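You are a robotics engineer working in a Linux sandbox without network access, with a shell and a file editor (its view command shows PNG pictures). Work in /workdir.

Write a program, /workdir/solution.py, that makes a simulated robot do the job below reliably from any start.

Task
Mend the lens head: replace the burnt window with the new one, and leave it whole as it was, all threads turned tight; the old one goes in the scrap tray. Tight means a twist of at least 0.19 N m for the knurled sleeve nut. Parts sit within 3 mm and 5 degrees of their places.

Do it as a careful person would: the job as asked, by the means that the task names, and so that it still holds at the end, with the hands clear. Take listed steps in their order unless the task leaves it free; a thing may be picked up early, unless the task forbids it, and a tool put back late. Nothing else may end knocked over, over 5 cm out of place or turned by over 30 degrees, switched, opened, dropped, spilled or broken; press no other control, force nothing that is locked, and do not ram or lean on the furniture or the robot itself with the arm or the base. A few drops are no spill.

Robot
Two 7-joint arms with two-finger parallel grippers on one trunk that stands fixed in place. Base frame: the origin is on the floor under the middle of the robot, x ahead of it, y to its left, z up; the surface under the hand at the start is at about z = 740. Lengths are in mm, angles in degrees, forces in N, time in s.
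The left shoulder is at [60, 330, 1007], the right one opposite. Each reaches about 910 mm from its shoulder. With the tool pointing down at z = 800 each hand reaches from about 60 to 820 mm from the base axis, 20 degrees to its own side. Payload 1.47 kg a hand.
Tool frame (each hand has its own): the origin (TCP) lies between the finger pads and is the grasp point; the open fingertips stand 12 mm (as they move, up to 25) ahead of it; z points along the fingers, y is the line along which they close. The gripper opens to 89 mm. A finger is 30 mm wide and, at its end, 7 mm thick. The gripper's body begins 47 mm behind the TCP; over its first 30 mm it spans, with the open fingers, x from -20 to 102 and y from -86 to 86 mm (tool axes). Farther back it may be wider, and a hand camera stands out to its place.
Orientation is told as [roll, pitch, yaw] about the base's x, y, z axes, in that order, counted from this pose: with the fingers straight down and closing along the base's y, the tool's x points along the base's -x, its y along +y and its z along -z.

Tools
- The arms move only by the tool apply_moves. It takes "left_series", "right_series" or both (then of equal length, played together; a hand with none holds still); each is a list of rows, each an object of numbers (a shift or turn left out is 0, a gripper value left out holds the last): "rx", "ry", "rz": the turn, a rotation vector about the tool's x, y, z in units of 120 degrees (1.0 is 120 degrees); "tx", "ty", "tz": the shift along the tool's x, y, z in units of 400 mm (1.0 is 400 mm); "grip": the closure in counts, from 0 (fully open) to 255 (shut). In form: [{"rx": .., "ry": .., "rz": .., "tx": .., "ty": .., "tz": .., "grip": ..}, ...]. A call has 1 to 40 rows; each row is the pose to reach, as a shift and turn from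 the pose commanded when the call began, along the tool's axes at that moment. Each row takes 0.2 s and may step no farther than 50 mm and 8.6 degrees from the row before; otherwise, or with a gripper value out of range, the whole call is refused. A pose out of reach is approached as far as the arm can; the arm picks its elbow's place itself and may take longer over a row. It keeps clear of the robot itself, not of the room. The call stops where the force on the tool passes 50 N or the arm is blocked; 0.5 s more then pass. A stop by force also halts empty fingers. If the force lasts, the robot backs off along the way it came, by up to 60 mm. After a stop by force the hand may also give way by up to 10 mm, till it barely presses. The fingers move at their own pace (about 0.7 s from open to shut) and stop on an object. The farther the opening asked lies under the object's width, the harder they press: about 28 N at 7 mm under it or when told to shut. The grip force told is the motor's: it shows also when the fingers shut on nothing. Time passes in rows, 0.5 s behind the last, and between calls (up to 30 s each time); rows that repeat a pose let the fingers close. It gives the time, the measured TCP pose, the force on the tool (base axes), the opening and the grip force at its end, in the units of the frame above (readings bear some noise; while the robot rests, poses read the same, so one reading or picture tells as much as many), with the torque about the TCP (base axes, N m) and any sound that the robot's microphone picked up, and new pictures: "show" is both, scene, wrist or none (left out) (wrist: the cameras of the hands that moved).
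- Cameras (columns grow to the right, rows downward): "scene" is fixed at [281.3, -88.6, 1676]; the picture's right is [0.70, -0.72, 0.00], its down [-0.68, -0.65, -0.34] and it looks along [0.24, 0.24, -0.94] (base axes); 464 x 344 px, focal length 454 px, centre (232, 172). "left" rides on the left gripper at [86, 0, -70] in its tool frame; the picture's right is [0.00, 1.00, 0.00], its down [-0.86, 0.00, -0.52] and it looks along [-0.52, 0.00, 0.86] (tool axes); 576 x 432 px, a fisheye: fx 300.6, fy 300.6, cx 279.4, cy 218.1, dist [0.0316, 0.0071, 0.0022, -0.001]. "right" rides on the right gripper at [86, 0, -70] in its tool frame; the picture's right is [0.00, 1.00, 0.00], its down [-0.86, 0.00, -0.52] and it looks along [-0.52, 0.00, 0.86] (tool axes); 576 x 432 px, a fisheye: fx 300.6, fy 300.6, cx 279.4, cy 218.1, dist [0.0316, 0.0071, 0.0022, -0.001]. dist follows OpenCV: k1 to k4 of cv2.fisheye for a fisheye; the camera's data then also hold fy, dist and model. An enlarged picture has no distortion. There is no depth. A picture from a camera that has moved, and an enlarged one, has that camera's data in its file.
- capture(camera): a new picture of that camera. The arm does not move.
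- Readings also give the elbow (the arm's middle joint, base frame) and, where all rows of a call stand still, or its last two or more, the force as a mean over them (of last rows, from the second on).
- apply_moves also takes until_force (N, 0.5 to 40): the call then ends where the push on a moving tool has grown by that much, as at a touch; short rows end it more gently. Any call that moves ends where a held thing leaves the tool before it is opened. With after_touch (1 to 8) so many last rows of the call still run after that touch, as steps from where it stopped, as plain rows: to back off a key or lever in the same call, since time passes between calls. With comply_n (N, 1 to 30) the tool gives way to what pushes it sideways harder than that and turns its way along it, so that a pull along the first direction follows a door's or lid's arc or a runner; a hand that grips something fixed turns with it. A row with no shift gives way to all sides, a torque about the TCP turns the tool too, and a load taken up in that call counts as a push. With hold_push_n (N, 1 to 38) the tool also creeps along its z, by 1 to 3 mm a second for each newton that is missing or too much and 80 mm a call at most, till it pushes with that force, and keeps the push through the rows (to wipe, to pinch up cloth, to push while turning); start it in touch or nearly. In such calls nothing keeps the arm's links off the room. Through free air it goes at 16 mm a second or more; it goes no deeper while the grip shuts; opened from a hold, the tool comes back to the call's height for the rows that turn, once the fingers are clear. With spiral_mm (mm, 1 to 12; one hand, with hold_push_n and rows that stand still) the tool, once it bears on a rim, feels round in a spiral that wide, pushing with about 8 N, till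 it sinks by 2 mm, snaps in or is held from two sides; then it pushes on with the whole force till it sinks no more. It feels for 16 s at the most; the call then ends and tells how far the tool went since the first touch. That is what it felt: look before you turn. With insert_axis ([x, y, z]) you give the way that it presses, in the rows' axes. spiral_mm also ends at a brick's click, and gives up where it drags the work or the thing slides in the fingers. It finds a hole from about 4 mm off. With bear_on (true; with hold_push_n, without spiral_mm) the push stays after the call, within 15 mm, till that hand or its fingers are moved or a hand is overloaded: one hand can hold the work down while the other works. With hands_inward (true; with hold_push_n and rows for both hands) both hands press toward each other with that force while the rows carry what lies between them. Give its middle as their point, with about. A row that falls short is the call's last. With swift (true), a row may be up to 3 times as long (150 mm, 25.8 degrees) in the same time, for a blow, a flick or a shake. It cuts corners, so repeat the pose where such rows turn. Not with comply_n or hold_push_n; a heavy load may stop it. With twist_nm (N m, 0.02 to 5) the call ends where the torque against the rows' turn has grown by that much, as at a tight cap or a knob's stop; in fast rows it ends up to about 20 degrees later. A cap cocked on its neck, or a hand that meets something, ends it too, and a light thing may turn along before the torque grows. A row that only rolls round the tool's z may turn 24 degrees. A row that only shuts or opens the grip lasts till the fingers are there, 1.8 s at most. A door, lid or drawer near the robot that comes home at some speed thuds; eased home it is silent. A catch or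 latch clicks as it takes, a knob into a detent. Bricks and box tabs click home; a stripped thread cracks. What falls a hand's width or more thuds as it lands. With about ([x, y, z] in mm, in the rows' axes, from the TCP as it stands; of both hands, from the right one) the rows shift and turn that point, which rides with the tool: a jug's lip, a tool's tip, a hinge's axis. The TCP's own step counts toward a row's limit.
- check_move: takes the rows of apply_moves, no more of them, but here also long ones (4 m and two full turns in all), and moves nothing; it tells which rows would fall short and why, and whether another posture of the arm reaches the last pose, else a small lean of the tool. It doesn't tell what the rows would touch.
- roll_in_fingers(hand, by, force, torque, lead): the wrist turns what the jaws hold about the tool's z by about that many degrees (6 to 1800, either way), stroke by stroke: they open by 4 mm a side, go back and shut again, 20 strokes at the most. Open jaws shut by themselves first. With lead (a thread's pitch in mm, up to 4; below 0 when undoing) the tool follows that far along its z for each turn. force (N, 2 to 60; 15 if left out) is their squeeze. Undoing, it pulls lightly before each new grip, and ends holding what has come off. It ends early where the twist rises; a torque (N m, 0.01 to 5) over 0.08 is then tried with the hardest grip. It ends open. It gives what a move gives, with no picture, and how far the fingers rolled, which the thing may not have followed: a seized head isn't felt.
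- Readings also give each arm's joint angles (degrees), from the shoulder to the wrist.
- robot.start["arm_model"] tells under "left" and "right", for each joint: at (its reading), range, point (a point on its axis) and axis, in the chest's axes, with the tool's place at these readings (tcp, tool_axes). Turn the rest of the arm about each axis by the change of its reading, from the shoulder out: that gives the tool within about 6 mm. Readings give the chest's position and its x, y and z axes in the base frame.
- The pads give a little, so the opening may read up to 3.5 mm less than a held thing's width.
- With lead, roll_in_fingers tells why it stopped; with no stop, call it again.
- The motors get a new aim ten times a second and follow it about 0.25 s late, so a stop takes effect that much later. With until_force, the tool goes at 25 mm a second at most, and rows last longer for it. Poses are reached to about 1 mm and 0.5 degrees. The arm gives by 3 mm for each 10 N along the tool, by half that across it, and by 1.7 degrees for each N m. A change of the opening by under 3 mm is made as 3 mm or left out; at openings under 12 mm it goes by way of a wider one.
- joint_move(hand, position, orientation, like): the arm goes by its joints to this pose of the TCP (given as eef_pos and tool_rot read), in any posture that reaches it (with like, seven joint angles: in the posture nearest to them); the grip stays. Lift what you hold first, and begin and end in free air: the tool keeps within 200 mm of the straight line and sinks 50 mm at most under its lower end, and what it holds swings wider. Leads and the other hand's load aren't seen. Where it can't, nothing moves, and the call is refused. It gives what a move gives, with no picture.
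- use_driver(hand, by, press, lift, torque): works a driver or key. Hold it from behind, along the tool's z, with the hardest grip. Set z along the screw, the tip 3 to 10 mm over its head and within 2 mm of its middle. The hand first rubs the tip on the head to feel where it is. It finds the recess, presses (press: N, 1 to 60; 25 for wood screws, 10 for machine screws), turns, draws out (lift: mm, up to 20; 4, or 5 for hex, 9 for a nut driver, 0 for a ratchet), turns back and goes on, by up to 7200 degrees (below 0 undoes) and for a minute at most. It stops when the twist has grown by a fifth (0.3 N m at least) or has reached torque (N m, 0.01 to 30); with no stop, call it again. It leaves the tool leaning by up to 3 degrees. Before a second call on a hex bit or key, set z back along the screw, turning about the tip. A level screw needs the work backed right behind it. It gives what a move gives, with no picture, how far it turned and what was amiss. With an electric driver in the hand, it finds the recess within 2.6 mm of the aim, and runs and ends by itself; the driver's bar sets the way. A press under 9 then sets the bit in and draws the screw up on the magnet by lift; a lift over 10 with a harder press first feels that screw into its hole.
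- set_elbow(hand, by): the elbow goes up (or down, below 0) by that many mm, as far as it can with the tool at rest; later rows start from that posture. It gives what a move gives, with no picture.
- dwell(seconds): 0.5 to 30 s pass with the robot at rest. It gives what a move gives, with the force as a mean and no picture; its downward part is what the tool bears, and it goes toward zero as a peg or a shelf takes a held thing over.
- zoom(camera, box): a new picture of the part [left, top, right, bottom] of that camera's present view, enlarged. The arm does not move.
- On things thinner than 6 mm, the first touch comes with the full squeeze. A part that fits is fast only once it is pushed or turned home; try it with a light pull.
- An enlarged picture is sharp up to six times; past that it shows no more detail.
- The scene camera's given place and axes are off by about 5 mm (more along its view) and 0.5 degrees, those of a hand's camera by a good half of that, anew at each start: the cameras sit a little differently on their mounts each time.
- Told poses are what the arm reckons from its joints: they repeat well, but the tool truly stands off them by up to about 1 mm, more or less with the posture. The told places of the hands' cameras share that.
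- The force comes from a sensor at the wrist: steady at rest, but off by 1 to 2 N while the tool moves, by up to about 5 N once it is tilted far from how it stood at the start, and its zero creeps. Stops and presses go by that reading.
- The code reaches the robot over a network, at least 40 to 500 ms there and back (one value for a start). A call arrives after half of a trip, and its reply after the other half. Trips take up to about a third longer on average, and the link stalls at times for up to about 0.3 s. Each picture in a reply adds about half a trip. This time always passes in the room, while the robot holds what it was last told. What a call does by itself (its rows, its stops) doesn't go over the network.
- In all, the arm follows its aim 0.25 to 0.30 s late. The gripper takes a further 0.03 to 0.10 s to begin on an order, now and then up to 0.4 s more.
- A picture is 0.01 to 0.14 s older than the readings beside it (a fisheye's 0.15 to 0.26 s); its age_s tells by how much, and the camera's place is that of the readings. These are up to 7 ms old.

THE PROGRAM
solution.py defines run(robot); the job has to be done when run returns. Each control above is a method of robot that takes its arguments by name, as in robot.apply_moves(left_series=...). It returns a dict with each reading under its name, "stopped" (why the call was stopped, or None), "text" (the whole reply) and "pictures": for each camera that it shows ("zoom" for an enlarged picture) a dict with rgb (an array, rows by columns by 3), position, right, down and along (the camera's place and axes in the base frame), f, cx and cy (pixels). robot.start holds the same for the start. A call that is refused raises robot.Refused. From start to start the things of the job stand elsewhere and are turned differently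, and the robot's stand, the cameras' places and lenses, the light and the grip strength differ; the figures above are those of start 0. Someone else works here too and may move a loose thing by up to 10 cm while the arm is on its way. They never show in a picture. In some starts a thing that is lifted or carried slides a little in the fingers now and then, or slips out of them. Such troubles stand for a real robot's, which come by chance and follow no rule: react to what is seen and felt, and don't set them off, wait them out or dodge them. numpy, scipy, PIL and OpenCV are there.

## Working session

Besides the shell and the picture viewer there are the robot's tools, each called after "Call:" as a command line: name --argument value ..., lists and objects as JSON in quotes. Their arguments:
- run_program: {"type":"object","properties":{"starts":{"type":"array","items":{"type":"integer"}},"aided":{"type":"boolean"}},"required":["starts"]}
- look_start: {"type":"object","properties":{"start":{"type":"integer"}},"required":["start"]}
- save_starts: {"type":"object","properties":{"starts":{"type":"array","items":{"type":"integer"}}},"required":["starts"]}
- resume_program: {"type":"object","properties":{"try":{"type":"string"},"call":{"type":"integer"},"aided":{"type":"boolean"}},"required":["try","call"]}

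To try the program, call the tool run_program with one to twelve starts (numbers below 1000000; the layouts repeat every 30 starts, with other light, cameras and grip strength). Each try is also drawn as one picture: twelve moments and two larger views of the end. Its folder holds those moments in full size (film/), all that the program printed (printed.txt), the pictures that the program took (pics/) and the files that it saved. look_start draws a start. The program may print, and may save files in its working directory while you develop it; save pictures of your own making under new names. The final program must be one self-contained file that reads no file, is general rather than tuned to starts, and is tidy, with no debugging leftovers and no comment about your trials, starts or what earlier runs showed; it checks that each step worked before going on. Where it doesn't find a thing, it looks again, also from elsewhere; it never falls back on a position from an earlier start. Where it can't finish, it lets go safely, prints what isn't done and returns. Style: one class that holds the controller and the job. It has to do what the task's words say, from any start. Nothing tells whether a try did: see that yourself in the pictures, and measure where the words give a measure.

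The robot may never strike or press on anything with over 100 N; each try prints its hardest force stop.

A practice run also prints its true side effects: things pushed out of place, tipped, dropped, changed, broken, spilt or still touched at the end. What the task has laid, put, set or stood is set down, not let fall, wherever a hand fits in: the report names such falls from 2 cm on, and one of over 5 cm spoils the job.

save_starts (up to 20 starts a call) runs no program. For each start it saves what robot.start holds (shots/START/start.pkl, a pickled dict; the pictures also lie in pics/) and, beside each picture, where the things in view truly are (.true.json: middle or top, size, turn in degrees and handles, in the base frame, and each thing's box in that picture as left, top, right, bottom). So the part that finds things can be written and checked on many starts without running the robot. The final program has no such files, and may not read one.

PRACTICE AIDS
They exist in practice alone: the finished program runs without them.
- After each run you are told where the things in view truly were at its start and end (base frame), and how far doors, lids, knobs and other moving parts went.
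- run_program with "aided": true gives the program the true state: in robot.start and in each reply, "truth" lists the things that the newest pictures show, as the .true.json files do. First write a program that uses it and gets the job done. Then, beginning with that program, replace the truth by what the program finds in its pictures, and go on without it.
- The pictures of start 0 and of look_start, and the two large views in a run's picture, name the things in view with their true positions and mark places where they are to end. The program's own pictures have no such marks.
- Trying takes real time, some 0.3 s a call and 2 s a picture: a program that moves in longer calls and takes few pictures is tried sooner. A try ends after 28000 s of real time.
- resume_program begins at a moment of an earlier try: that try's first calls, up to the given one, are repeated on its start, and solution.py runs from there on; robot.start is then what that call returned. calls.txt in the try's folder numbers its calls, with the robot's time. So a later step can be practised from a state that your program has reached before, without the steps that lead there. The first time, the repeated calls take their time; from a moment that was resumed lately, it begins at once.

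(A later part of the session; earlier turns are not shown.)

```bash
cd /workdir; sed -n 880,1310p dev/mender.py
```

```text
                if body.match > CLEAR_MATCH or self.ground(body.foot, 20) >= self.board_height:
                    finds.append(body)
                if body.match > CLEAR_MATCH:
                    break
        if finds:
            body = max(finds, key=lambda find: find.match)
            self.loose[body.parts] = body

    def place_of(self, part):
        """The loose body that a part belongs to, if it is known."""
        return next((body for parts, body in self.loose.items() if part in parts), None)

    def take_stock(self):
        """Finds out anew where everything is."""
        if self.head is None or not self.calibrated:
            self.find_head()
            self.calibrate('right')
        self.inspect('right')
        absent = [part for part in ('nut', 'nozzle', 'ring', 'new', 'burnt') if part not in self.stack + (self.askew or ())]
        self.survey([part for part in absent if not (part == 'burnt' and self.scrapped)])

    # ------------------------------------------------------------------ handling

    def held(self, hand, rotation=None):
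        """The load in the base frame, or as it would hang about the TCP in another rotation."""
        position, rotation = self.pose(hand) if rotation is None else (np.zeros(3), rotation)
        return self.body(self.load.parts, position + rotation @ self.load.foot, rotation @ self.load.axis)

    def note_load(self, hand, body):
        position, rotation = self.pose(hand)
        self.load = self.body(body.parts, (body.foot - position) @ rotation, body.axis @ rotation)

    def check_load(self, hand):
        """Sees how the load sits in the fingers now."""
        body = self.watch(hand, self.held(hand), 6, lean=9)
        if not body:
            raise RuntimeError(f'the {NAME[self.load.parts[0]]} is not in the fingers as it was')
        self.note_load(hand, body)

    def grip_place(self, body, grasp):
        """Where the TCP goes to take a body, so that the fingers stay off the ground at the pick and at the set-down."""
        middle = self.centre(body) if grasp.endwise else body.foot + body.axis * WAIST[body.parts[0]]
        around, tip = (self.hull(body) - middle) @ grasp.rotation, fingertip(grasp.width)
        spots = np.insert(lattice((15, 15), (0.5, 0.5)) + (0, tip - 15), 1, 0, axis=1)
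        merit = np.minimum(np.minimum(15 - abs(spots[:, 0]), tip - spots[:, 2]), grasp.depth)
        merit += 0.01 * (spots[:, 2] - abs(spots[:, 0]))
        for down in -grasp.rotation[2], -attitude(0, grasp.final_pitch)[2]:
            merit[15 * abs(down[0]) + tip * down[2] - spots @ down > (around @ down).max() - 2.8] -= 100
        return middle - grasp.rotation @ spots[merit.argmax()]

    def approaches(self, hand, body):
        """The ways to take a body, each with the pitch in which to set it down again and the tilt that is then left."""
        tilt = angle_between(body.axis, UP)
        if min(tilt, 180 - tilt) < 8:
            yaws = [(self.easy_yaw(hand) + step, False) for step in range(0, 360, 10)]
        else:
            yaws = [(heading(body.axis) + step + skew, step % 180 > 0)
                    for step in (0, 180, 90, 270)[:4 if abs(tilt - 90) < 8 else 2] for skew in (0, -4, 4)]
        for yaw, endwise in yaws:
            yield yaw, endwise, 0, 0, tilt
            for pitch in () if tilt < 20 or endwise else (0, -25, 65):
                axis = body.axis @ attitude(yaw, pitch)
                left, final_pitch = min((angle_between(attitude(0, final) @ axis, UP), final) for final in range(-25, 66, 5))
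                if final_pitch != pitch and (left < 55 or abs(left - 90) < 10 and tilt > 150):
                    yield yaw, endwise, pitch, final_pitch, left

    def plan_grasp(self, hand, body):
        """The clearest way within reach to take a body and bring it nearest to upright."""
        model, obstacles, grasps = self.model(body.parts), self.obstacles(body.parts), []
        for yaw, endwise, pitch, final_pitch, tilt in self.approaches(hand, body):
            for depth in (12, 4):
                grasp = Record(rotation=attitude(yaw, pitch), final_pitch=final_pitch, endwise=endwise, depth=depth,
                               width=model.height if endwise else 2 * model.radius)
                position = self.grip_place(body, grasp)
                strain = max(abs(self.roll_for(hand, position, grasp.rotation)[1]) - 150, 0)
                cost = 0.6 * tilt + 0.25 * abs(pitch) + 3 * (12 - depth) + 0.05 * abs(wrap(yaw - self.easy_yaw(hand))) + 0.5 * strain
                cost += 2 * max(12 - self.clearance(self.backdrop, position, grasp.rotation, grasp.width + 16, 25), 0)
                for slack in (16, 8):
                    room = self.clearance(obstacles, position, grasp.rotation, grasp.width + slack, fingertip(grasp.width))
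                    if room > 1.5:
                        grasps.append(Record(**vars(grasp), opening=grasp.width + slack, cost=cost + 60 / min(room, 15) + 16 - slack))
        beyond = []
        for grasp in sorted(grasps, key=lambda grasp: grasp.cost):
            if not any(np.allclose(grasp.rotation, rotation, atol=0.15) for rotation in beyond):
                if self.reaches(hand, self.grip_place(body, grasp), grasp.rotation):
                    return grasp
                beyond.append(grasp.rotation)
        return None

    def behold(self, hand, body, cover=()):
        """A body as it lies now, even if it is loose and has tipped over."""
        seen = self.watch(hand, body, 12, 5, cover)
        if not seen and body.parts in self.loose and len(body.parts) == 1:
            place, support = self.centre(body), self.hull(body)[:, 2].min()
            others = [other for other in self.known_bodies() if other.parts != body.parts]
            seen = self.identify(self.look(hand, place, 62), body.parts[0], place, support, others)
        if not seen:
            raise RuntimeError(f'the {NAME[body.parts[0]]} is not where it was')
        return seen

    def line_up(self, hand, body):
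        """Brings the open fingers over a body till it is seen there at rest; gives the grasp and the body as it lies."""
        for _ in range(4):
            grasp = self.plan_grasp(hand, body)
            if not grasp:
                raise RuntimeError(f'the {hand} hand finds no way to take the {NAME[body.parts[0]]}')
            planned, cover = body, self.enclosed(body.parts[-1]) if body.parts[-1] in self.stack else []
            for looks in range(4):
                hover = self.grip_place(body, grasp) + UP * (np.ptp(self.hull(body)[:, 2]) + (20 if cover else 10))
                if not looks or np.linalg.norm(hover - self.pose(hand)[0]) > 2.5:
                    self.travel(hand, hover, grasp.rotation)
                self.open_to(hand, grasp.opening)
                before, body = body, self.behold(hand, body, cover)
                if apart(body.foot, planned.foot) > 7 or angle_between(body.axis, planned.axis) > 4:
                    break
                if looks and np.linalg.norm(body.foot - before.foot) < 1:
                    return grasp, body
        raise RuntimeError(f'the {NAME[body.parts[0]]} does not keep still')

    def close_in(self, hand, body, grasp):
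        """Lowers the open fingers round a body and shuts them on it."""
        position, rotation = self.grip_place(body, grasp), self.pose(hand)[1]
        if self.move(hand, position, pace=5, until_force=5):
            raise RuntimeError(f'the fingers met something on the way to the {NAME[body.parts[0]]}')
        self.settle(hand, position, rotation)
        self.shut_on(hand, grasp.width)

    def draw_off(self, hand, body):
        """Lifts a gripped body a little; tells whether it came, and if not, goes back."""
        position = self.pose(hand)[0]
        self.note_load(hand, body)
        if self.move(hand, position + UP * 8, pace=3, until_force=8):
            self.load = None
            self.move(hand, position, pace=3)
            return False
        self.loose.pop(body.parts, None)
        if body.parts == self.askew:
            self.askew = None
        self.stack = tuple(part for part in self.stack if part not in body.parts)
        return True

    def pick(self, hand, body):
        if hand not in self.calibrated:
            self.calibrate(hand)
        grasp, body = self.line_up(hand, body)
        self.close_in(hand, body, grasp)
        if not self.draw_off(hand, body):
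            raise RuntimeError(f'the {NAME[body.parts[0]]} is stuck')
        return grasp

    def squared(self, rotation):
        """The rotation near this one that holds a nearly upright load quite upright."""
        axis = rotation @ self.load.axis
        tilt = angle_between(axis, UP)
        return turn(unit(np.cross(axis, UP)), tilt) @ rotation if 0.8 < tilt < 35 and rotation[2, 2] < -0.95 else rotation

    def resting(self, hand, place, rotation):
        """Where the TCP is when the load, in this rotation, rests on a place."""
        hanging = self.held(hand, rotation)
        return place - np.r_[self.centre(hanging)[:2], self.hull(hanging)[:, 2].min()]

    def free_place(self, hand, pitch):
        """A bare place near the head, and a rotation in which the hand has room there, also to tip up a lying load later."""
        obstacles = np.vstack([self.obstacles(), self.backdrop])
        standing = obstacles[obstacles[:, 2] > self.board_height + 12][::2]
        places = self.cells(self.board_height)[::3, ::3][self.inland[::3, ::3] > 38]
        room = np.array([apart(standing, place).min() for place in places])
        cost = apart(places, self.head) + 0.3 * (places - self.head)[:, 0] + 3 * np.maximum(65 - room, 0)
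        cost += 0.5 * np.maximum(apart(places, SHOULDER['right']) - 480, 0) + 1000 * (room < 42)
        for _ in range(12):
            place = places[cost.argmin()]
            if cost.min() > 1000:
                break
            cost[apart(places, place) < 35] = np.inf
            for step in 0, 30, 60, -30, 90, -60, 120, 150, 180, 210:
                rotation = attitude((self.easy_yaw(hand) if pitch <= 0 else 100 * SIDE[hand]) + step * SIDE[hand], pitch)
                poses, axis, gap = [(self.resting(hand, place, rotation), rotation)], rotation @ self.load.axis, self.gap(hand)
                if abs(axis[2]) < 0.5:
                    poses.append((place + UP * 35, attitude(heading(-axis))))
                if all(self.clearance(obstacles, *pose, gap + 16, fingertip(gap)) > 14 for pose in poses) and self.reaches(hand, *poses[0]):
                    return place, rotation
        raise RuntimeError('there is no free place on the board')

    def set_down(self, hand, place, rotation, doubt=5):
        """Lowers the load on a place till it touches, lets go and rises."""
        rotation = self.squared(rotation)
        position = self.resting(hand, place, rotation)
        self.travel(hand, position + UP * (doubt + 28), rotation)
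        if self.move(hand, position + UP * doubt, pace=5, until_force=5):
            self.move(hand, position + UP * (doubt + 45))
            raise RuntimeError('something is in the way where the part was to go')
        if not self.move(hand, position - UP * (doubt + 3), pace=2, until_force=3.5):
            raise RuntimeError('the part touched nothing where it was to go')
        body = self.held(hand)
        self.let_go(hand)
        self.loose[body.parts] = body

    def let_go(self, hand):
        """Opens the fingers and draws them up clear of what they held."""
        rise = np.ptp(self.hull(self.held(hand))[:, 2]) + 14 if self.load else 60
        self.open_to(hand, min(self.gap(hand) + 15, 88))
        self.load = None
        self.move(hand, self.pose(hand)[0] + UP * rise, pace=15)

    def park(self, hand, pitch=0):
        """Sets the load down on a free place and sees how it came to rest."""
        parts = self.load.parts
        place, rotation = self.free_place(hand, pitch)
        self.travel(hand, self.resting(hand, place, rotation) + UP * 34, rotation)
        self.check_load(hand)
        self.set_down(hand, place, rotation)
        self.loose[parts] = self.behold(hand, self.loose[parts])

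    def taker(self, body):
        """The hand that can take a body."""
        for hand in self.hands_for(body.foot):
            if self.plan_grasp(hand, body):
                return hand
        raise RuntimeError(f'no hand finds a way to take the {NAME[body.parts[0]]}')

    def put_by(self, body):
        """Moves a body to a free place on the board, tipping it toward upright on the way."""
        hand = self.taker(body)
        self.park(hand, self.pick(hand, body).final_pitch)

    # ------------------------------------------------------------------ the job

    def unscrew(self):
        """Turns the nut off its thread and puts it by."""
        hand = 'right'
        grasp, nut = self.line_up(hand, self.top)
        needed = (self.seated(('nut',)).foot[2] + THREAD_LENGTH - nut.foot[2]) * 360 / THREAD_PITCH - 100
        self.tight, turned = False, 0
        self.roll(hand, STROKE / 2 - self.wound(hand))
        self.close_in(hand, nut, grasp)
        while True:
            self.roll(hand, -STROKE, -STROKE / 360 * THREAD_PITCH)
            turned += STROKE
            risen = self.body(('nut',), nut.foot + UP * turned / 360 * THREAD_PITCH)
            if turned > needed and self.draw_off(hand, risen):
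                break
            if turned > needed + 4 * STROKE:
                raise RuntimeError('the sleeve nut does not come off')
            self.regrip(hand, STROKE / 2, grasp)
        self.park(hand)

    def regrip(self, hand, wound, grasp):
        self.open_to(hand, grasp.width + 11)
        self.roll(hand, wound - self.wound(hand))
        self.shut_on(hand, grasp.width)

    def screw_tight(self):
        """Turns the nut down its thread till the twist shows that it is tight."""
        hand = 'right'
        grasp, nut = self.line_up(hand, self.top)
        remaining = (nut.foot[2] - self.seated(('nut',)).foot[2]) * 360 / THREAD_PITCH
        self.roll(hand, -STROKE / 2 - self.wound(hand))
        zero = self.twist(hand)
        self.close_in(hand, nut, grasp)
        for stroke in range(9):
            if stroke:
                self.regrip(hand, -STROKE / 2, grasp)
            advance = STROKE / 360 * THREAD_PITCH + (0 if stroke else 0.8)
            remaining -= STROKE
            if self.roll(hand, STROKE, advance, 23.5 if remaining > 180 else 8, twist_nm=0.15):
                break
        for _ in range(40):
            if self.twist(hand) - zero > TIGHT:
                self.tight = True
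                break
            if self.wound(hand) > STROKE / 2 + 10:
                self.regrip(hand, STROKE / 4, grasp)
            self.roll(hand, 2)
        self.let_go(hand)
        self.inspect(hand)
        standing = self.top.foot[2] - self.seated(('nut',)).foot[2]
        if not self.tight or self.stack[-1] != 'nut' or standing > 1.5:
            self.tight = False
            if standing > 1.5:
                self.unscrew()
            raise RuntimeError('the sleeve nut did not run down tight')

    def twist(self, hand):
        """The torque that resists a tightening turn."""
        return -float(np.dot(self.readings[hand + '_ft_torque'], self.pose(hand)[1][:, 2]))

    def scrap(self):
        """Carries the burnt window to the tray and sets it down there."""
        if self.tray is None:
            raise RuntimeError('the scrap tray is not to be seen')
        body = self.place_of('burnt') or self.seated(('burnt',))
        hand = min(SIDE, key=lambda hand: apart(self.tray.floor, SHOULDER[hand]))
        if body.parts in self.loose and (body.axis[2] < 0.98 or hand not in self.hands_for(body.foot)):
            return self.put_by(body)
        self.pick(hand, body)
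        for _ in range(4):
            expected = self.tray.floor
            self.travel(hand, self.resting(hand, expected + UP * 75, self.home(hand)), self.home(hand))
            if not self.map_tray(self.look(hand), [self.held(hand)]):
                raise RuntimeError('the scrap tray is not where it was')
            if apart(self.tray.floor, expected) < 4:
                break
        self.check_load(hand)
        self.set_down(hand, self.tray.floor, self.home(hand))
        self.move(hand, self.pose(hand)[0] + UP * 50)
        body = self.watch(hand, self.loose[('burnt',)], lean=5)
        if not (body and self.map_tray(self.look(hand)) and self.in_tray(body)):
            raise RuntimeError('the burnt window is not seen in the tray')
        self.loose[body.parts], self.scrapped = body, True

    def fit_on(self, part):
        """Fetches a part and lowers it onto its seat on the head."""
        body = self.place_of(part)
        if not body:
            raise RuntimeError(f'the {NAME[part]} is not to be found')
        if body.axis[2] < 0.98:
            return self.put_by(body)
        hand = self.taker(body)
        if part == 'new':
            self.window = part
        self.pick(hand, body)
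        for _ in range(3):
            if self.lower_onto_head(hand):
                break
        else:
            raise RuntimeError(f'the {NAME[part]} does not go onto its seat')
        self.let_go(hand)
        self.stack = self.chain(body.parts[-1])
        self.inspect(hand)
        if self.stack[-1] != body.parts[-1]:
            raise RuntimeError(f'the {NAME[part]} does not sit in its place')

    def lower_onto_head(self, hand):
        """Lines the load up over the head by sight and lowers it by touch; tells whether it reached its seat."""
        stack, rotation = self.body(self.stack, self.head), self.home(hand)
        above = self.hull(stack)[:, 2].max() + 12
        for looks in range(4):
            rotation = self.squared(rotation)
            self.travel(hand, np.r_[self.head[:2], above] - rotation @ self.load.foot, rotation)
            self.check_load(hand)
            stack = self.watch(hand, stack, 12, 0.3, [self.held(hand)])
            if not stack:
                raise RuntimeError('the lens head is not where it was')
            self.head[:2] = stack.foot[:2]
            if apart(self.held(hand).foot, stack.foot) < 2 and angle_between(self.held(hand).axis, UP) < 1.5:
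                break
        seat = self.seated(self.load.parts).foot + UP * (THREAD_LENGTH if self.load.parts == ('nut',) else 0)
        position = seat - self.pose(hand)[1] @ self.load.foot
        hover = position + UP * (above - 8 - seat[2])
        self.settle(hand, hover, rotation)
        self.move(hand, position - UP * 4, pace=2.5, until_force=4)
        if self.pose(hand)[0][2] - position[2] < 2.5:
            return True
        self.move(hand, hover, pace=5)
        return False

    def next_step(self):
        """Does the one thing that the state of the work calls for; tells whether any was left."""
        top, burnt = self.stack[-1], self.place_of('burnt')
        self.scrapped = self.scrapped or bool(burnt and self.in_tray(burnt))
        if self.askew:
            self.put_by(self.loose[self.askew])
            self.inspect('right')
        elif 'burnt' in self.stack and top == 'nut':
            self.unscrew()
        elif 'burnt' in self.stack and top != 'burnt':
            self.put_by(self.seated(self.stack[3:]))
        elif top == 'burnt' or burnt and not self.scrapped:
            self.scrap()
        elif top != 'nut':
            self.fit_on({'neck': 'new', 'new': 'ring', 'ring': 'nozzle', 'nozzle': 'nut'}[top])
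        elif not self.tight:
            self.screw_tight()
        else:
            return False
        return True

    def empty_hand(self):
        """Sets down whatever the working hand still holds, and opens it."""
        hand = self.hand
        if hand is None:
            return
        if self.load and self.gap(hand) > 8:
            self.set_down(hand, *self.free_place(hand, 0), doubt=22)
        else:
            self.load = None
            if self.readings[hand + '_finger_force'] > 5:
                self.open_to(hand, min(self.gap(hand) + 15, 88))
            position = self.pose(hand)[0]
            self.move(hand, np.r_[position[:2], max(position[2], self.board_height + 200)], pace=20)
            self.open_to(hand, 70)

    def run(self):
        sure = False
        for _ in range(60):
            try:
                if not sure:
                    self.empty_hand()
                    if not self.calibrated:
                        self.retire('left')
                    self.take_stock()
                    sure = True
                if not self.next_step():
                    break
            except (RuntimeError, self.robot.Refused) as trouble:
                print('Taking stock again:', trouble)
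                sure = False
                self.troubles.append(str(trouble))
                if len(self.troubles) > 20 or self.troubles[-4:].count(str(trouble)) == 4:
                    break
        self.finish()

    def finish(self):
        """Clears the hands and tells what, if anything, is not done."""
        for step in self.empty_hand, lambda: self.retire(self.hand or 'right'):
            try:
                step()
            except (RuntimeError, self.robot.Refused) as trouble:
                print('While clearing the hands:', trouble)
        undone = [text for text, done in (('the burnt window is not in the scrap tray', self.scrapped),
                                          ('the new window is not in the head', 'new' in self.stack),
                                          ('the head is not whole', self.stack[-1] == 'nut'),
                                          ('the sleeve nut is not tightened on the new window', self.tight)) if not done]
        print('Not done: ' + '; '.join(undone) if undone else 'The lens head is mended.')


def run(robot):
    Mender(robot).run()
```

```bash
cd /workdir; cat dev/wrap.py; cat dev/scen2.py; cat dev/ed.py; cat dev/o2.py; cat dev/show.py; cat dev/tight.sh
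```

```text
# ======================= dev harness (not part of the final program) =======================
import pickle as _pk, time as _tm, traceback as _tb, builtins as _bi
from PIL import Image as _Im
np.set_printoptions(precision=1, suppress=True, linewidth=220)
_TN = {'burnt': 'burnt window', 'new': 'new window', 'ring': 'air ring', 'nozzle': 'copper nozzle', 'nut': 'knurled sleeve nut', 'body': 'lens head'}
_L = open('log.txt', 'w'); _S = Record(truth={}, prev={}, n=0, depth=0, m=None, calls=0)
def _log(*a): _bi.print('  ' * _S.depth + ' '.join(str(x) for x in a), file=_L); _L.flush()
def print(*a): _log('PRINT', *a); _bi.print(' '.join(str(x) for x in a)[:110])
def _fmt(v):
    if isinstance(v, Record) and hasattr(v, 'parts'):
        s = '<%s %s tilt %.1f hd %.0f m %.2f' % ('+'.join(v.parts), v.foot, angle_between(v.axis, UP), heading(v.axis), v.match)
        t = _S.truth.get(_TN.get(v.parts[0]))
        if t and v.match and 'foot_top_z' in t:
            c = _S.m.centre(_S.m.body(v.parts[:1], v.foot, v.axis)); e = c - t['centre']
            e[2] = v.foot[2] - t['foot_top_z'][0] if (t.get('tilt') or 0) < 3 else e[2]
            s += ' err %s truetilt %s' % (e, t.get('tilt'))
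        return s + '>'
    if isinstance(v, Record) and hasattr(v, 'picture'): return 'view%d' % getattr(v, 'n', -1)
    if isinstance(v, Record) and hasattr(v, 'final_pitch'): return 'grasp(yaw %.0f pitch %.0f->%.0f end %s depth %d open %.0f cost %.0f)' % (wrap(yaw_of(v.rotation)), np.degrees(np.arctan2(v.rotation[2, 0], -v.rotation[2, 2])), v.final_pitch, v.endwise, v.depth, v.opening, v.cost)
    if isinstance(v, np.ndarray) and v.shape == (3, 3): return 'R(yaw %.0f pitch %.1f)' % (wrap(yaw_of(v)), np.degrees(np.arctan2(v[2, 0], -v[2, 2])))
    if isinstance(v, (list, tuple)): return '(' + ', '.join(_fmt(x) for x in v[:5]) + (' ..' if len(v) > 5 else '') + ')'
    if isinstance(v, float): return '%.1f' % v
    return str(v)
def _note_truth(r):
    ch = []
    for t in r.get('truth') or []:
        if 'centre' not in t or any(a in t['name'] for a in ('shirt',)): continue
        n = t['name']; _S.truth[n] = t; v = (np.array(t['centre']), t.get('tilt') or 0)
        if n in _S.prev and (abs(v[0] - _S.prev[n][0]).max() > 1.5 or abs(v[1] - _S.prev[n][1]) > 1.5):
            ch.append('%s %s t%s' % (n.split()[-1] if 'window' not in n else n.split()[0], v[0].astype(int), v[1])); _S.prev[n] = v
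        _S.prev.setdefault(n, v)
    return '; '.join(ch)
class Dev(Mender):
    def call(self, control, **a):
        _S.calls += 1
        try: r = super().call(control, **a)
        except self.robot.Refused as e: _log('REFUSED', control, e); raise
        ch = _note_truth(r)
        if control == 'apply_moves':
            h = 'left' if 'left_series' in a else 'right'; s = self.readings; rows = a[h + '_series']
            ex = [l[:90] for l in r['text'].split('\n') if not l.startswith(('time_s', 'left_', 'right_', 'chest')) and 'joints allow' not in l]
            _log('#%d %.1f' % (_S.calls, s['time_s']), h[0], len(rows), 'g%s' % rows[0]['grip'] if 'grip' in rows[0] else '', s[h + '_eef_pos'], s[h + '_tool_rot'], 'F', s[h + '_ft_force'], 'Tz', s[h + '_ft_torque'][2], 'gap', s[h + '_finger_gap'], 'J7', s[h + '_joint angles'][6], 'el', int(s[h + '_elbow'][2]), ex or '', ch)
        elif ch: _log('truth:', ch)
        return r
    def reaches(self, *a):
        _S.calls += 1; return super().reaches(*a)
    def view(self, picture, hand, *a):
        v = super().view(picture, hand, *a); _S.n += 1; v.n = _S.n
        if SAVE: _pk.dump((picture, {k: x for k, x in self.readings.items() if k.startswith(('left', 'right', 'time'))}, dict(_S.truth), hand, self.mount[hand].copy(), self.head, self.board_height, *a), open('v%03d.pkl' % _S.n, 'wb'))
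        return v
    def recognise(self, view, guesses, reach, depth, lean=0.0, cover=(), least=GOOD_MATCH):
        body = self.best_fit(view, guesses, reach, depth, lean, cover); col = self.right_colours(view, body, cover)
        _log('recognise', _fmt(view), _fmt(body), 'colour', col, 'least %.2f' % least)
        return body if body.match > least and col else None
def _trace(name, brief=False):
    f = getattr(Dev, name)
    def g(self, *a, **k):
        if not brief: _log('>', name, _fmt(a))
        _S.depth += 1; t0 = _tm.process_time()
        try: r = f(self, *a, **k)
        finally: _S.depth -= 1
        if r is not None or brief: _log('<', name, _fmt(a) if brief else '', '=', _fmt(r), 'cpu %.1f' % (_tm.process_time() - t0))
        if name == 'calibrate': _log('mount', self.mount, 'head', self.head, 'true', _S.truth.get('lens head', {}).get('centre'))
        if name in ('inspect', 'take_stock'): _log('stack', self.stack, 'askew', self.askew, 'head', self.head, 'loose', _fmt(list(self.loose.values())), 'plate', self.plate)
        if name == 'map_tray': _log('tray', self.tray, _S.truth.get('scrap tray', {}).get('centre'))
        if name == 'check_load': _log('load', self.load.foot, np.degrees(self.load.axis[:2]))
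        return r
    setattr(Dev, name, g)
for _n in 'find_head calibrate feel_height inspect survey spot take_stock behold check_load line_up close_in draw_off pick set_down let_go park put_by unscrew screw_tight scrap fit_on lower_onto_head empty_hand retire finish identify'.split(): _trace(_n)
for _n in 'uppermost sweep plan_grasp free_place likely_places map_tray reaches'.split(): _trace(_n, True)
SAVE = True
def hooks(m): pass
#SCENARIO
def run(robot):
    _note_truth(robot.start); m = _S.m = Dev(robot); hooks(m)
    try: m.run()
    except Exception: _log(_tb.format_exc()); _bi.print('CRASH', _tb.format_exc()[-400:])
    _log('END', m.readings['time_s'], 'cpu', _tm.process_time(), {k: (v['centre'], v.get('tilt'), v.get('yaw')) for k, v in _S.truth.items()})
import os, re
def hooks(m):
    n = int(re.search(r'start(\d+)', os.getcwd())[1]); rng = np.random.default_rng(n + SEED); left = [3]
    normal = m.play
    def play(hand, rows, **stop):
        moving = any('tz' in r for r in rows)
        if m.load and moving and left[0] and len(rows) > 2 and rng.random() < RATE * min(len(rows), 10):
            b = m.held(hand)
            if m.hull(b)[:, 2].min() > m.board_height + 25:
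                k = int(rng.integers(0, len(rows) - 1)); left[0] -= 1
                rows = [dict(r, grip=counts(m.gap(hand) + 8)) if i >= k else r for i, r in enumerate(rows[:k + 3])]
                _log('DROP', _fmt(b), k, len(rows)); m.call('apply_moves', **{hand + '_series': rows}, **stop); m.load = None
                m.call('dwell', seconds=1)
                raise RuntimeError('dropped on purpose %d' % left[0])
        return normal(hand, rows, **stop)
    m.play = play
SEED, RATE = 0, 0.022
P='/workdir/dev/mender.py'
s=open(P).read()
def rep(a,b,n=1):
    global s
    assert s.count(a)==n,(s.count(a),a)
    s=s.replace(a,b)
def between(a,b,new):
    global s
    assert s.count(a)==1,(s.count(a),a)
    i=s.index(a); j=s.index(b,i)
    s=s[:i]+new+s[j:]
def save():
    import ast; ast.parse(s); open(P,'w').write(s)
"""offline helpers for dev/mender.py on saved views"""
import sys; sys.path.insert(0,'/workdir/dev')
import pickle, glob, time, numpy as np, cv2
from mender import *
np.set_printoptions(precision=1, suppress=True, linewidth=200)
TN={'burnt':'burnt window','new':'new window','ring':'air ring','nozzle':'copper nozzle','nut':'knurled sleeve nut','body':'lens head'}
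_start=pickle.load(open('/workdir/shots/1/start.pkl','rb'))
def fresh():
    return Mender(Record(start=_start))
def load(m,run,n):
    f=glob.glob('/workdir/runs/%s/v%03d.pkl'%(run,n))[0] if n is not None else run
    p,st,tr,hand,mount,head,bh,*a=pickle.load(open(f,'rb'))
    m.readings.update(st); m.mount[hand]=mount; m.head=head; m.board_height=bh
    return m.view(p,hand,*a),tr
def old(m,f):
    p,st,tr=pickle.load(open(f,'rb')); h='left' if '_left' in f else 'right'
    m.readings.update(st)
    return m.view(p,h),tr
def tfoot(tr,part):
    if part=='neck': return tfoot(tr,'body')+[0,0,57.5]
    t=tr[TN[part]]; return np.array(t['centre'][:2]+[t['foot_top_z'][0]],float)
def draw(m,v,bodies=(),cover=()):
    im=(255*(v.picture['rgb']/255.)**0.7).astype(np.uint8)
    for b in bodies:
        P,T=m.contour(v,b,cover)
        for u,w in m.project(v,P): cv2.circle(im,(int(u*16),int(w*16)),14,(0,255,0),-1,cv2.LINE_AA,4)
    return im
def mont(ims,cols,out,scale=1):
    h=max(i.shape[0] for i in ims); w=max(i.shape[1] for i in ims)
    ims=[np.pad(i,((0,h-i.shape[0]),(0,w-i.shape[1]),(0,0))) for i in ims]; ims+=[ims[0]*0]*(-len(ims)%cols)
    im=np.vstack([np.hstack(ims[i:i+cols]) for i in range(0,len(ims),cols)])[...,::-1]
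    cv2.imwrite(out,cv2.resize(im,None,fx=scale,fy=scale,interpolation=cv2.INTER_AREA))
from o2 import *
m=fresh(); ims=[]
for a in sys.argv[3:]:
    run,ns=a.split(':')
    for n in ns.split(','):
        v,tr=load(m,run,int(n)); im=draw(m,v); cv2.putText(im,run+':'+n,(5,15),0,0.5,(255,0,255),1); ims.append(im)
mont(ims,int(sys.argv[1]),'/workdir/pics/show.png',float(sys.argv[2]))
for d in "$@"; do echo "== $d"; awk '/^> screw_tight/{f=1} f&&/torque grew/{g=1} g&&/^ *#/{print} g&&/let_go/{exit}' $d/log.txt | sed -E 's/\[.stopped.*//' | awk '{for(i=1;i<=NF;i++){if($i=="Tz")t=$(i+1); if($i=="J7")j=$(i+1)}; printf "%s@%s ", t, j} END{print ""}'; done
```

```bash
cd /workdir; grep -n -E "PRINT|DROP|END|^> |mount" runs/015_start60/log.txt | cut -c1-220 | head -90
```

```text
1:> empty_hand ()
2:> retire (left)
5:> take_stock ()
17:PRINT Taking stock again: the lens head did not stand still
18:> empty_hand ()
21:> retire (left)
23:> take_stock ()
44:  mount {'left': array([0., 0., 0.]), 'right': array([-6.1, -3.9,  1.8])} head [515.1  31.5 751.5] true [517.0, 30.0, 791.0]
63:> unscrew ()
109:    DROP <nut [515.   31.5 822.2] tilt 0.0 hd -21 m 0.00> 2 4
111:PRINT Taking stock again: dropped on purpose 2
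112:> empty_hand ()
115:> take_stock ()
140:> unscrew ()
185:PRINT Taking stock again: the sleeve nut does not come off
186:> empty_hand ()
189:> take_stock ()
208:> unscrew ()
249:    DROP <nut [519.2  35.2 903.7] tilt 0.8 hd -148 m 0.00> 0 3
251:PRINT Taking stock again: dropped on purpose 1
252:> empty_hand ()
255:> take_stock ()
272:> unscrew ()
312:> put_by (<ring+nozzle [507.5  38.  837.5] tilt 0.0 hd 0 m 0.00>)
348:    DROP <ring+nozzle [501.1  40.9 859.5] tilt 0.1 hd -2 m 0.00> 5 8
350:PRINT Taking stock again: dropped on purpose 0
351:> empty_hand ()
354:> take_stock ()
391:> scrap ()
402:    mount {'left': array([-3. ,  0.4, -1.5]), 'right': array([-6.1, -3.9,  1.8])} head [502.   41.7 751.5] true [502.0, 41.0, 791.0]
443:> fit_on (new)
490:PRINT Taking stock again: what sits on the head is not to be made out
491:> empty_hand ()
494:> take_stock ()
500:PRINT Taking stock again: what sits on the head is not to be made out
501:> empty_hand ()
503:> take_stock ()
527:> fit_on (ring)
572:> fit_on (nut)
616:> screw_tight ()
648:  #341 498.0 r 38  [502.1, 40.9, 852.4] [0.1, 0.5, 138.8] F [-0.2, -0.2, 0.7] Tz -0.14 gap 53.3 J7 82.7 el 1242 ['stopped in row 31 (right hand): the torque grew by the amount asked; the commanded pose is'] 
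661:> finish ()
666:  PRINT The lens head is mended.
667:END 510.7 cpu 41.99302896 {'new window': ([502.0, 41.0, 834.0], 0, -100.0), 'copper nozzle': ([502.0, 41.0, 868.0], 0, 37.0), 'knurled sleeve nut': ([502.0, 41.0, 840.0], 0, -51.0), 'lens head': ([502.0, 41.0, 791.0]
```

```bash
cd /workdir; sed -n 1,75p runs/015_start60/log.txt | cut -c1-240
```

```text
> empty_hand ()
> retire (left)
  #1 1.2 l 3  [357.2, 161.3, 1101.8] [0.1, 0.0, 50.2] F [0.0, 0.0, -0.1] Tz 0.0 gap 88.8 J7 -92.7 el 1291  
  #2 3.4 l 7  [330.3, 379.7, 1061.0] [0.0, 0.0, 49.9] F [-0.2, -0.1, 0.1] Tz 0.0 gap 88.8 J7 -112.7 el 1227  
> take_stock ()
  > find_head ()
    #3 4.8 r 4  [440.6, -39.8, 1041.3] [-0.2, 0.0, -15.0] F [-0.3, 0.0, 0.0] Tz 0.0 gap 88.8 J7 -127.6 el 1300  
    < sweep (view1, (body, neck, burnt, ring, nozzle ..)) = ([513  36 752], [474  24 752], [ 582 -261  752]) cpu 0.4
    recognise view2 <body+neck+burnt+ring+nozzle+nut [510.9  36.2 753.3] tilt 0.0 hd -152 m 0.91 err [-6.1  6.2  1.3] truetilt 0> colour True least 0.42
  > calibrate (right)
    #6 7.9 r 5  [510.3, 36.4, 939.0] [0.1, -0.1, -29.8] F [0.1, 0.1, -0.1] Tz 0.01 gap 88.8 J7 -118.2 el 1254  
    recognise view3 <body+neck+burnt+ring+nozzle+nut [511.8  38.  753.5] tilt 0.3 hd -157 m 0.87 err [-5.3  7.9  1.5] truetilt 0> colour True least 0.42
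    #8 10.1 r 5  [510.1, 36.5, 939.0] [-0.1, 0.1, -135.4] F [-0.2, 0.2, -0.2] Tz 0.01 gap 88.8 J7 -18.4 el 1246  
    recognise view4 <body+neck+burnt+ring+nozzle+nut [521.6  32.8 752.4] tilt 0.3 hd 60 m 0.88 err [4.7 2.9 0.4] truetilt 0> colour True least 0.42
    #10 12.4 r 5  [510.2, 36.5, 939.4] [-0.3, -0.1, 120.0] F [0.2, -0.1, 0.3] Tz -0.01 gap 88.8 J7 78.5 el 1227  
    recognise view5 <body+neck+burnt+ring+nozzle+nut [515.7  21.3 752.7] tilt 0.3 hd 6 m 0.89 err [-1.1 -8.7  0.7] truetilt 0> colour True least 0.42
PRINT Taking stock again: the lens head did not stand still
> empty_hand ()
  #12 14.1 r 2  [510.3, 36.1, 951.5] [-0.3, -0.1, 120.0] F [-0.2, -0.1, 0.0] Tz -0.01 gap 88.8 J7 79.0 el 1229  
  #13 15.1 r 1 g54 [510.3, 36.1, 951.5] [-0.3, -0.1, 120.0] F [0.0, 0.0, -0.3] Tz 0.0 gap 69.9 J7 79.0 el 1229  
> retire (left)
  #14 16.1 l 2  [329.8, 380.3, 1062.5] [0.0, 0.0, 49.9] F [-0.1, 0.0, 0.0] Tz 0.0 gap 88.8 J7 -112.7 el 1228  
> take_stock ()
  > find_head ()
    #15 17.1 r 2  [510.3, 36.5, 966.3] [-0.3, -0.1, 120.0] F [0.0, 0.3, 0.0] Tz 0.0 gap 69.9 J7 79.6 el 1232  
    #16 19.7 r 10  [510.7, 36.1, 965.9] [0.2, 0.0, -14.8] F [0.1, -0.2, 0.0] Tz 0.0 gap 69.9 J7 -132.5 el 1258  
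    #17 21.3 r 5  [439.2, -40.2, 1042.1] [0.2, 0.0, -15.1] F [0.3, 0.0, -0.1] Tz -0.01 gap 69.9 J7 -127.4 el 1299  
    < sweep (view6, (body, neck, burnt, ring, nozzle ..)) = ([510  36 752], [471  21 752], [543  48 752]) cpu 0.4
    recognise view7 <body+neck+burnt+ring+nozzle+nut [510.5  36.5 752.9] tilt 0.0 hd -152 m 0.91 err [-6.5  6.5  0.9] truetilt 0> colour True least 0.42
  > calibrate (right)
    #20 24.7 r 7  [510.8, 36.8, 936.9] [-0.4, -0.2, -60.0] F [-0.2, 0.0, -0.6] Tz -0.01 gap 69.9 J7 -88.6 el 1252  
    recognise view8 <body+neck+burnt+ring+nozzle+nut [515.8  38.4 753.4] tilt 0.3 hd 160 m 0.88 err [-1.3  8.4  1.4] truetilt 0> colour True least 0.42
    #22 27.0 r 5  [510.9, 37.4, 938.2] [0.1, -0.3, -165.4] F [0.1, 0.4, -0.1] Tz -0.01 gap 69.9 J7 10.5 el 1242  
    recognise view9 <body+neck+burnt+ring+nozzle+nut [522.   29.9 753.8] tilt 0.4 hd 1 m 0.87 err [ 5.2 -0.1  1.8] truetilt 0> colour True least 0.42
    #24 29.2 r 5  [510.5, 37.5, 937.7] [0.0, 0.0, 89.8] F [0.3, 0.2, -0.3] Tz -0.02 gap 69.9 J7 107.5 el 1219  
    recognise view10 <body+neck+burnt+ring+nozzle+nut [510.7  25.  752.8] tilt 0.2 hd -62 m 0.87 err [-6.3 -5.1  0.8] truetilt 0> colour True least 0.42
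    > feel_height (right)
      #26 30.8 r 2  [515.4, 30.8, 932.5] [0.1, 0.0, 90.0] F [-0.3, 0.0, 0.1] Tz -0.01 gap 69.9 J7 106.2 el 1219  
      #27 32.0 r 1 g145 [515.5, 30.8, 932.5] [0.1, 0.0, 90.0] F [0.0, 0.1, 0.0] Tz -0.01 gap 38.1 J7 106.3 el 1219  
      #28 33.9 r 5  [515.2, 31.1, 905.3] [0.1, 0.1, 90.0] F [0.2, 0.0, -0.1] Tz -0.01 gap 38.1 J7 105.4 el 1213  
      #29 36.6 r 15  [515.1, 30.5, 890.0] [0.1, 0.0, 90.0] F [-0.3, 0.1, 0.3] Tz 0.0 gap 38.1 J7 104.8 el 1210 ['stopped in row 10 (right hand): the force on the tool changed by as much as was asked; the'] 
      #30 37.8 r 3  [514.7, 32.6, 932.2] [0.1, 0.0, 90.0] F [0.1, -0.1, 0.1] Tz -0.01 gap 38.1 J7 106.9 el 1220  
    < feel_height  = 751.5 cpu 0.0
  mount {'left': array([0., 0., 0.]), 'right': array([-6.1, -3.9,  1.8])} head [515.1  31.5 751.5] true [517.0, 30.0, 791.0]
  > inspect (right)
    #31 40.2 r 9  [514.9, 32.7, 932.5] [0.1, -0.3, -60.0] F [-0.1, -0.2, 0.2] Tz -0.02 gap 38.1 J7 -88.8 el 1252  
    #32 41.2 r 2  [515.0, 31.9, 946.0] [-0.1, 0.2, -60.2] F [-0.1, -0.2, 0.0] Tz -0.01 gap 38.1 J7 -88.8 el 1254  
    recognise view11 <body [515.2  31.1 751.3] tilt 0.0 hd -171 m 0.89 err [-1.8  1.1 -0.7] truetilt 0> colour True least 0.58
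      recognise view11 <nut [515.1  31.5 815.1] tilt 0.2 hd -166 m 0.89 err [-2.   1.5  0.1] truetilt 0> colour True least 0.58
    < uppermost (view11) = <nut [515.1  31.5 815.1] tilt 0.2 hd -166 m 0.89 err [-2.   1.5  0.1] truetilt 0> cpu 0.5
  stack ('body', 'neck', 'burnt', 'ring', 'nozzle', 'nut') askew None head [515.2  31.2 751.5] loose () plate None
  > survey ((new))
    #34 43.1 r 2  [515.4, 31.1, 946.8] [-0.1, 0.1, -14.7] F [0.2, 0.2, 0.3] Tz 0.0 gap 38.1 J7 -131.7 el 1256  
    #35 44.3 r 3  [504.9, 31.1, 1021.6] [-0.1, 0.1, -14.9] F [0.0, 0.0, 0.2] Tz -0.01 gap 38.1 J7 -130.4 el 1264  
    < map_tray (view12) = True cpu 0.2
    tray namespace(floor=array([525. , 274.5, 755.5]), yaw=np.float64(90.0)) [527.0, 275.0, 766.0]
    > spot (right, view12, new, None)
      < likely_places (view12, new) = ([ 573.  -117.   751.5], [585.  -84.  751.5], [477.  -27.  751.5], [480.   87.  751.5], [561.   87.  751.5] ..) cpu 0.3
      > identify (view13, new, [ 564.2 -107.2  771.5], 751.5, (<body+neck+burnt+ring+nozzle+nut [515.2  31.2 751.5] tilt 0.0 hd 0 m 0.00>))
        recognise view13 <new [ 571.8 -102.   751.4] tilt 0.1 hd -51 m 0.92 err [-2.2  1.  -0.6] truetilt 0> colour True least 0.58
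      < identify  = <new [ 571.8 -102.   751.4] tilt 0.1 hd -51 m 0.92 err [-2.2  1.  -0.6] truetilt 0> cpu 0.3
stack ('body', 'neck', 'burnt', 'ring', 'nozzle', 'nut') askew None head [515.2  31.2 751.5] loose (<new [ 571.8 -102.   751.4] tilt 0.1 hd -51 m 0.92 err [-2.2  1.  -0.6] truetilt 0>) plate 90
> unscrew ()
  > line_up (right, <nut [515.1  31.5 815.1] tilt 0.2 hd -166 m 0.89 err [-2.   1.5  0.1] truetilt 0>)
      < reaches (right, [515.   31.5 853.3], R(yaw -60 pitch 0.0)) = True cpu 0.0
    < plan_grasp (right, <nut [515.1  31.5 815.1] tilt 0.2 hd -166 m 0.89 err [-2.   1.5  0.1] truetilt 0>) = grasp(yaw -60 pitch 0->0 end False depth 12 open 70 cost 4) cpu 0.1
    #39 47.1 r 2  [504.7, 31.3, 1021.4] [-0.1, 0.1, -60.5] F [-0.1, 0.1, 0.2] Tz -0.01 gap 38.1 J7 -85.8 el 1264  
    #40 48.5 r 4  [514.8, 30.9, 929.3] [0.0, 0.2, -59.8] F [0.0, 0.2, 0.1] Tz -0.01 gap 38.1 J7 -89.1 el 1252  
    #41 49.5 r 2  [515.6, 31.8, 924.5] [0.0, 0.2, -59.8] F [-0.3, -0.1, -0.2] Tz 0.0 gap 38.1 J7 -89.1 el 1251  
    #42 50.5 r 1 g54 [515.5, 31.8, 924.5] [0.1, -0.3, -59.8] F [0.0, 0.0, 0.0] Tz -0.01 gap 69.9 J7 -88.7 el 1251  
    > behold (right, <nut [515.1  31.5 815.1] tilt 0.2 hd -166 m 0.89 err [-2.   1.5  0.1] truetilt 0>, (<body+neck+burnt+ring+nozzle [515.2  31.2 751.5] tilt 0.0 hd 0 m 0.00>))
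      recognise view14 <nut [515.   31.4 814.7] tilt 0.2 hd -160 m 0.90 err [-2.1  1.4 -0.3] truetilt 0> colour True least 0.42
    < behold  = <nut [515.   31.4 814.7] tilt 0.2 hd -160 m 0.90 err [-2.1  1.4 -0.3] truetilt 0> cpu 0.2
    > behold (right, <nut [515.   31.4 814.7] tilt 0.2 hd -160 m 0.90 err [-2.1  1.4 -0.3] truetilt 0>, (<body+neck+burnt+ring+nozzle [515.2  31.2 751.5] tilt 0.0 hd 0 m 0.00>))
      recognise view15 <nut [515.   31.5 814.7] tilt 0.1 hd -159 m 0.89 err [-2.1  1.4 -0.3] truetilt 0> colour True least 0.42
```

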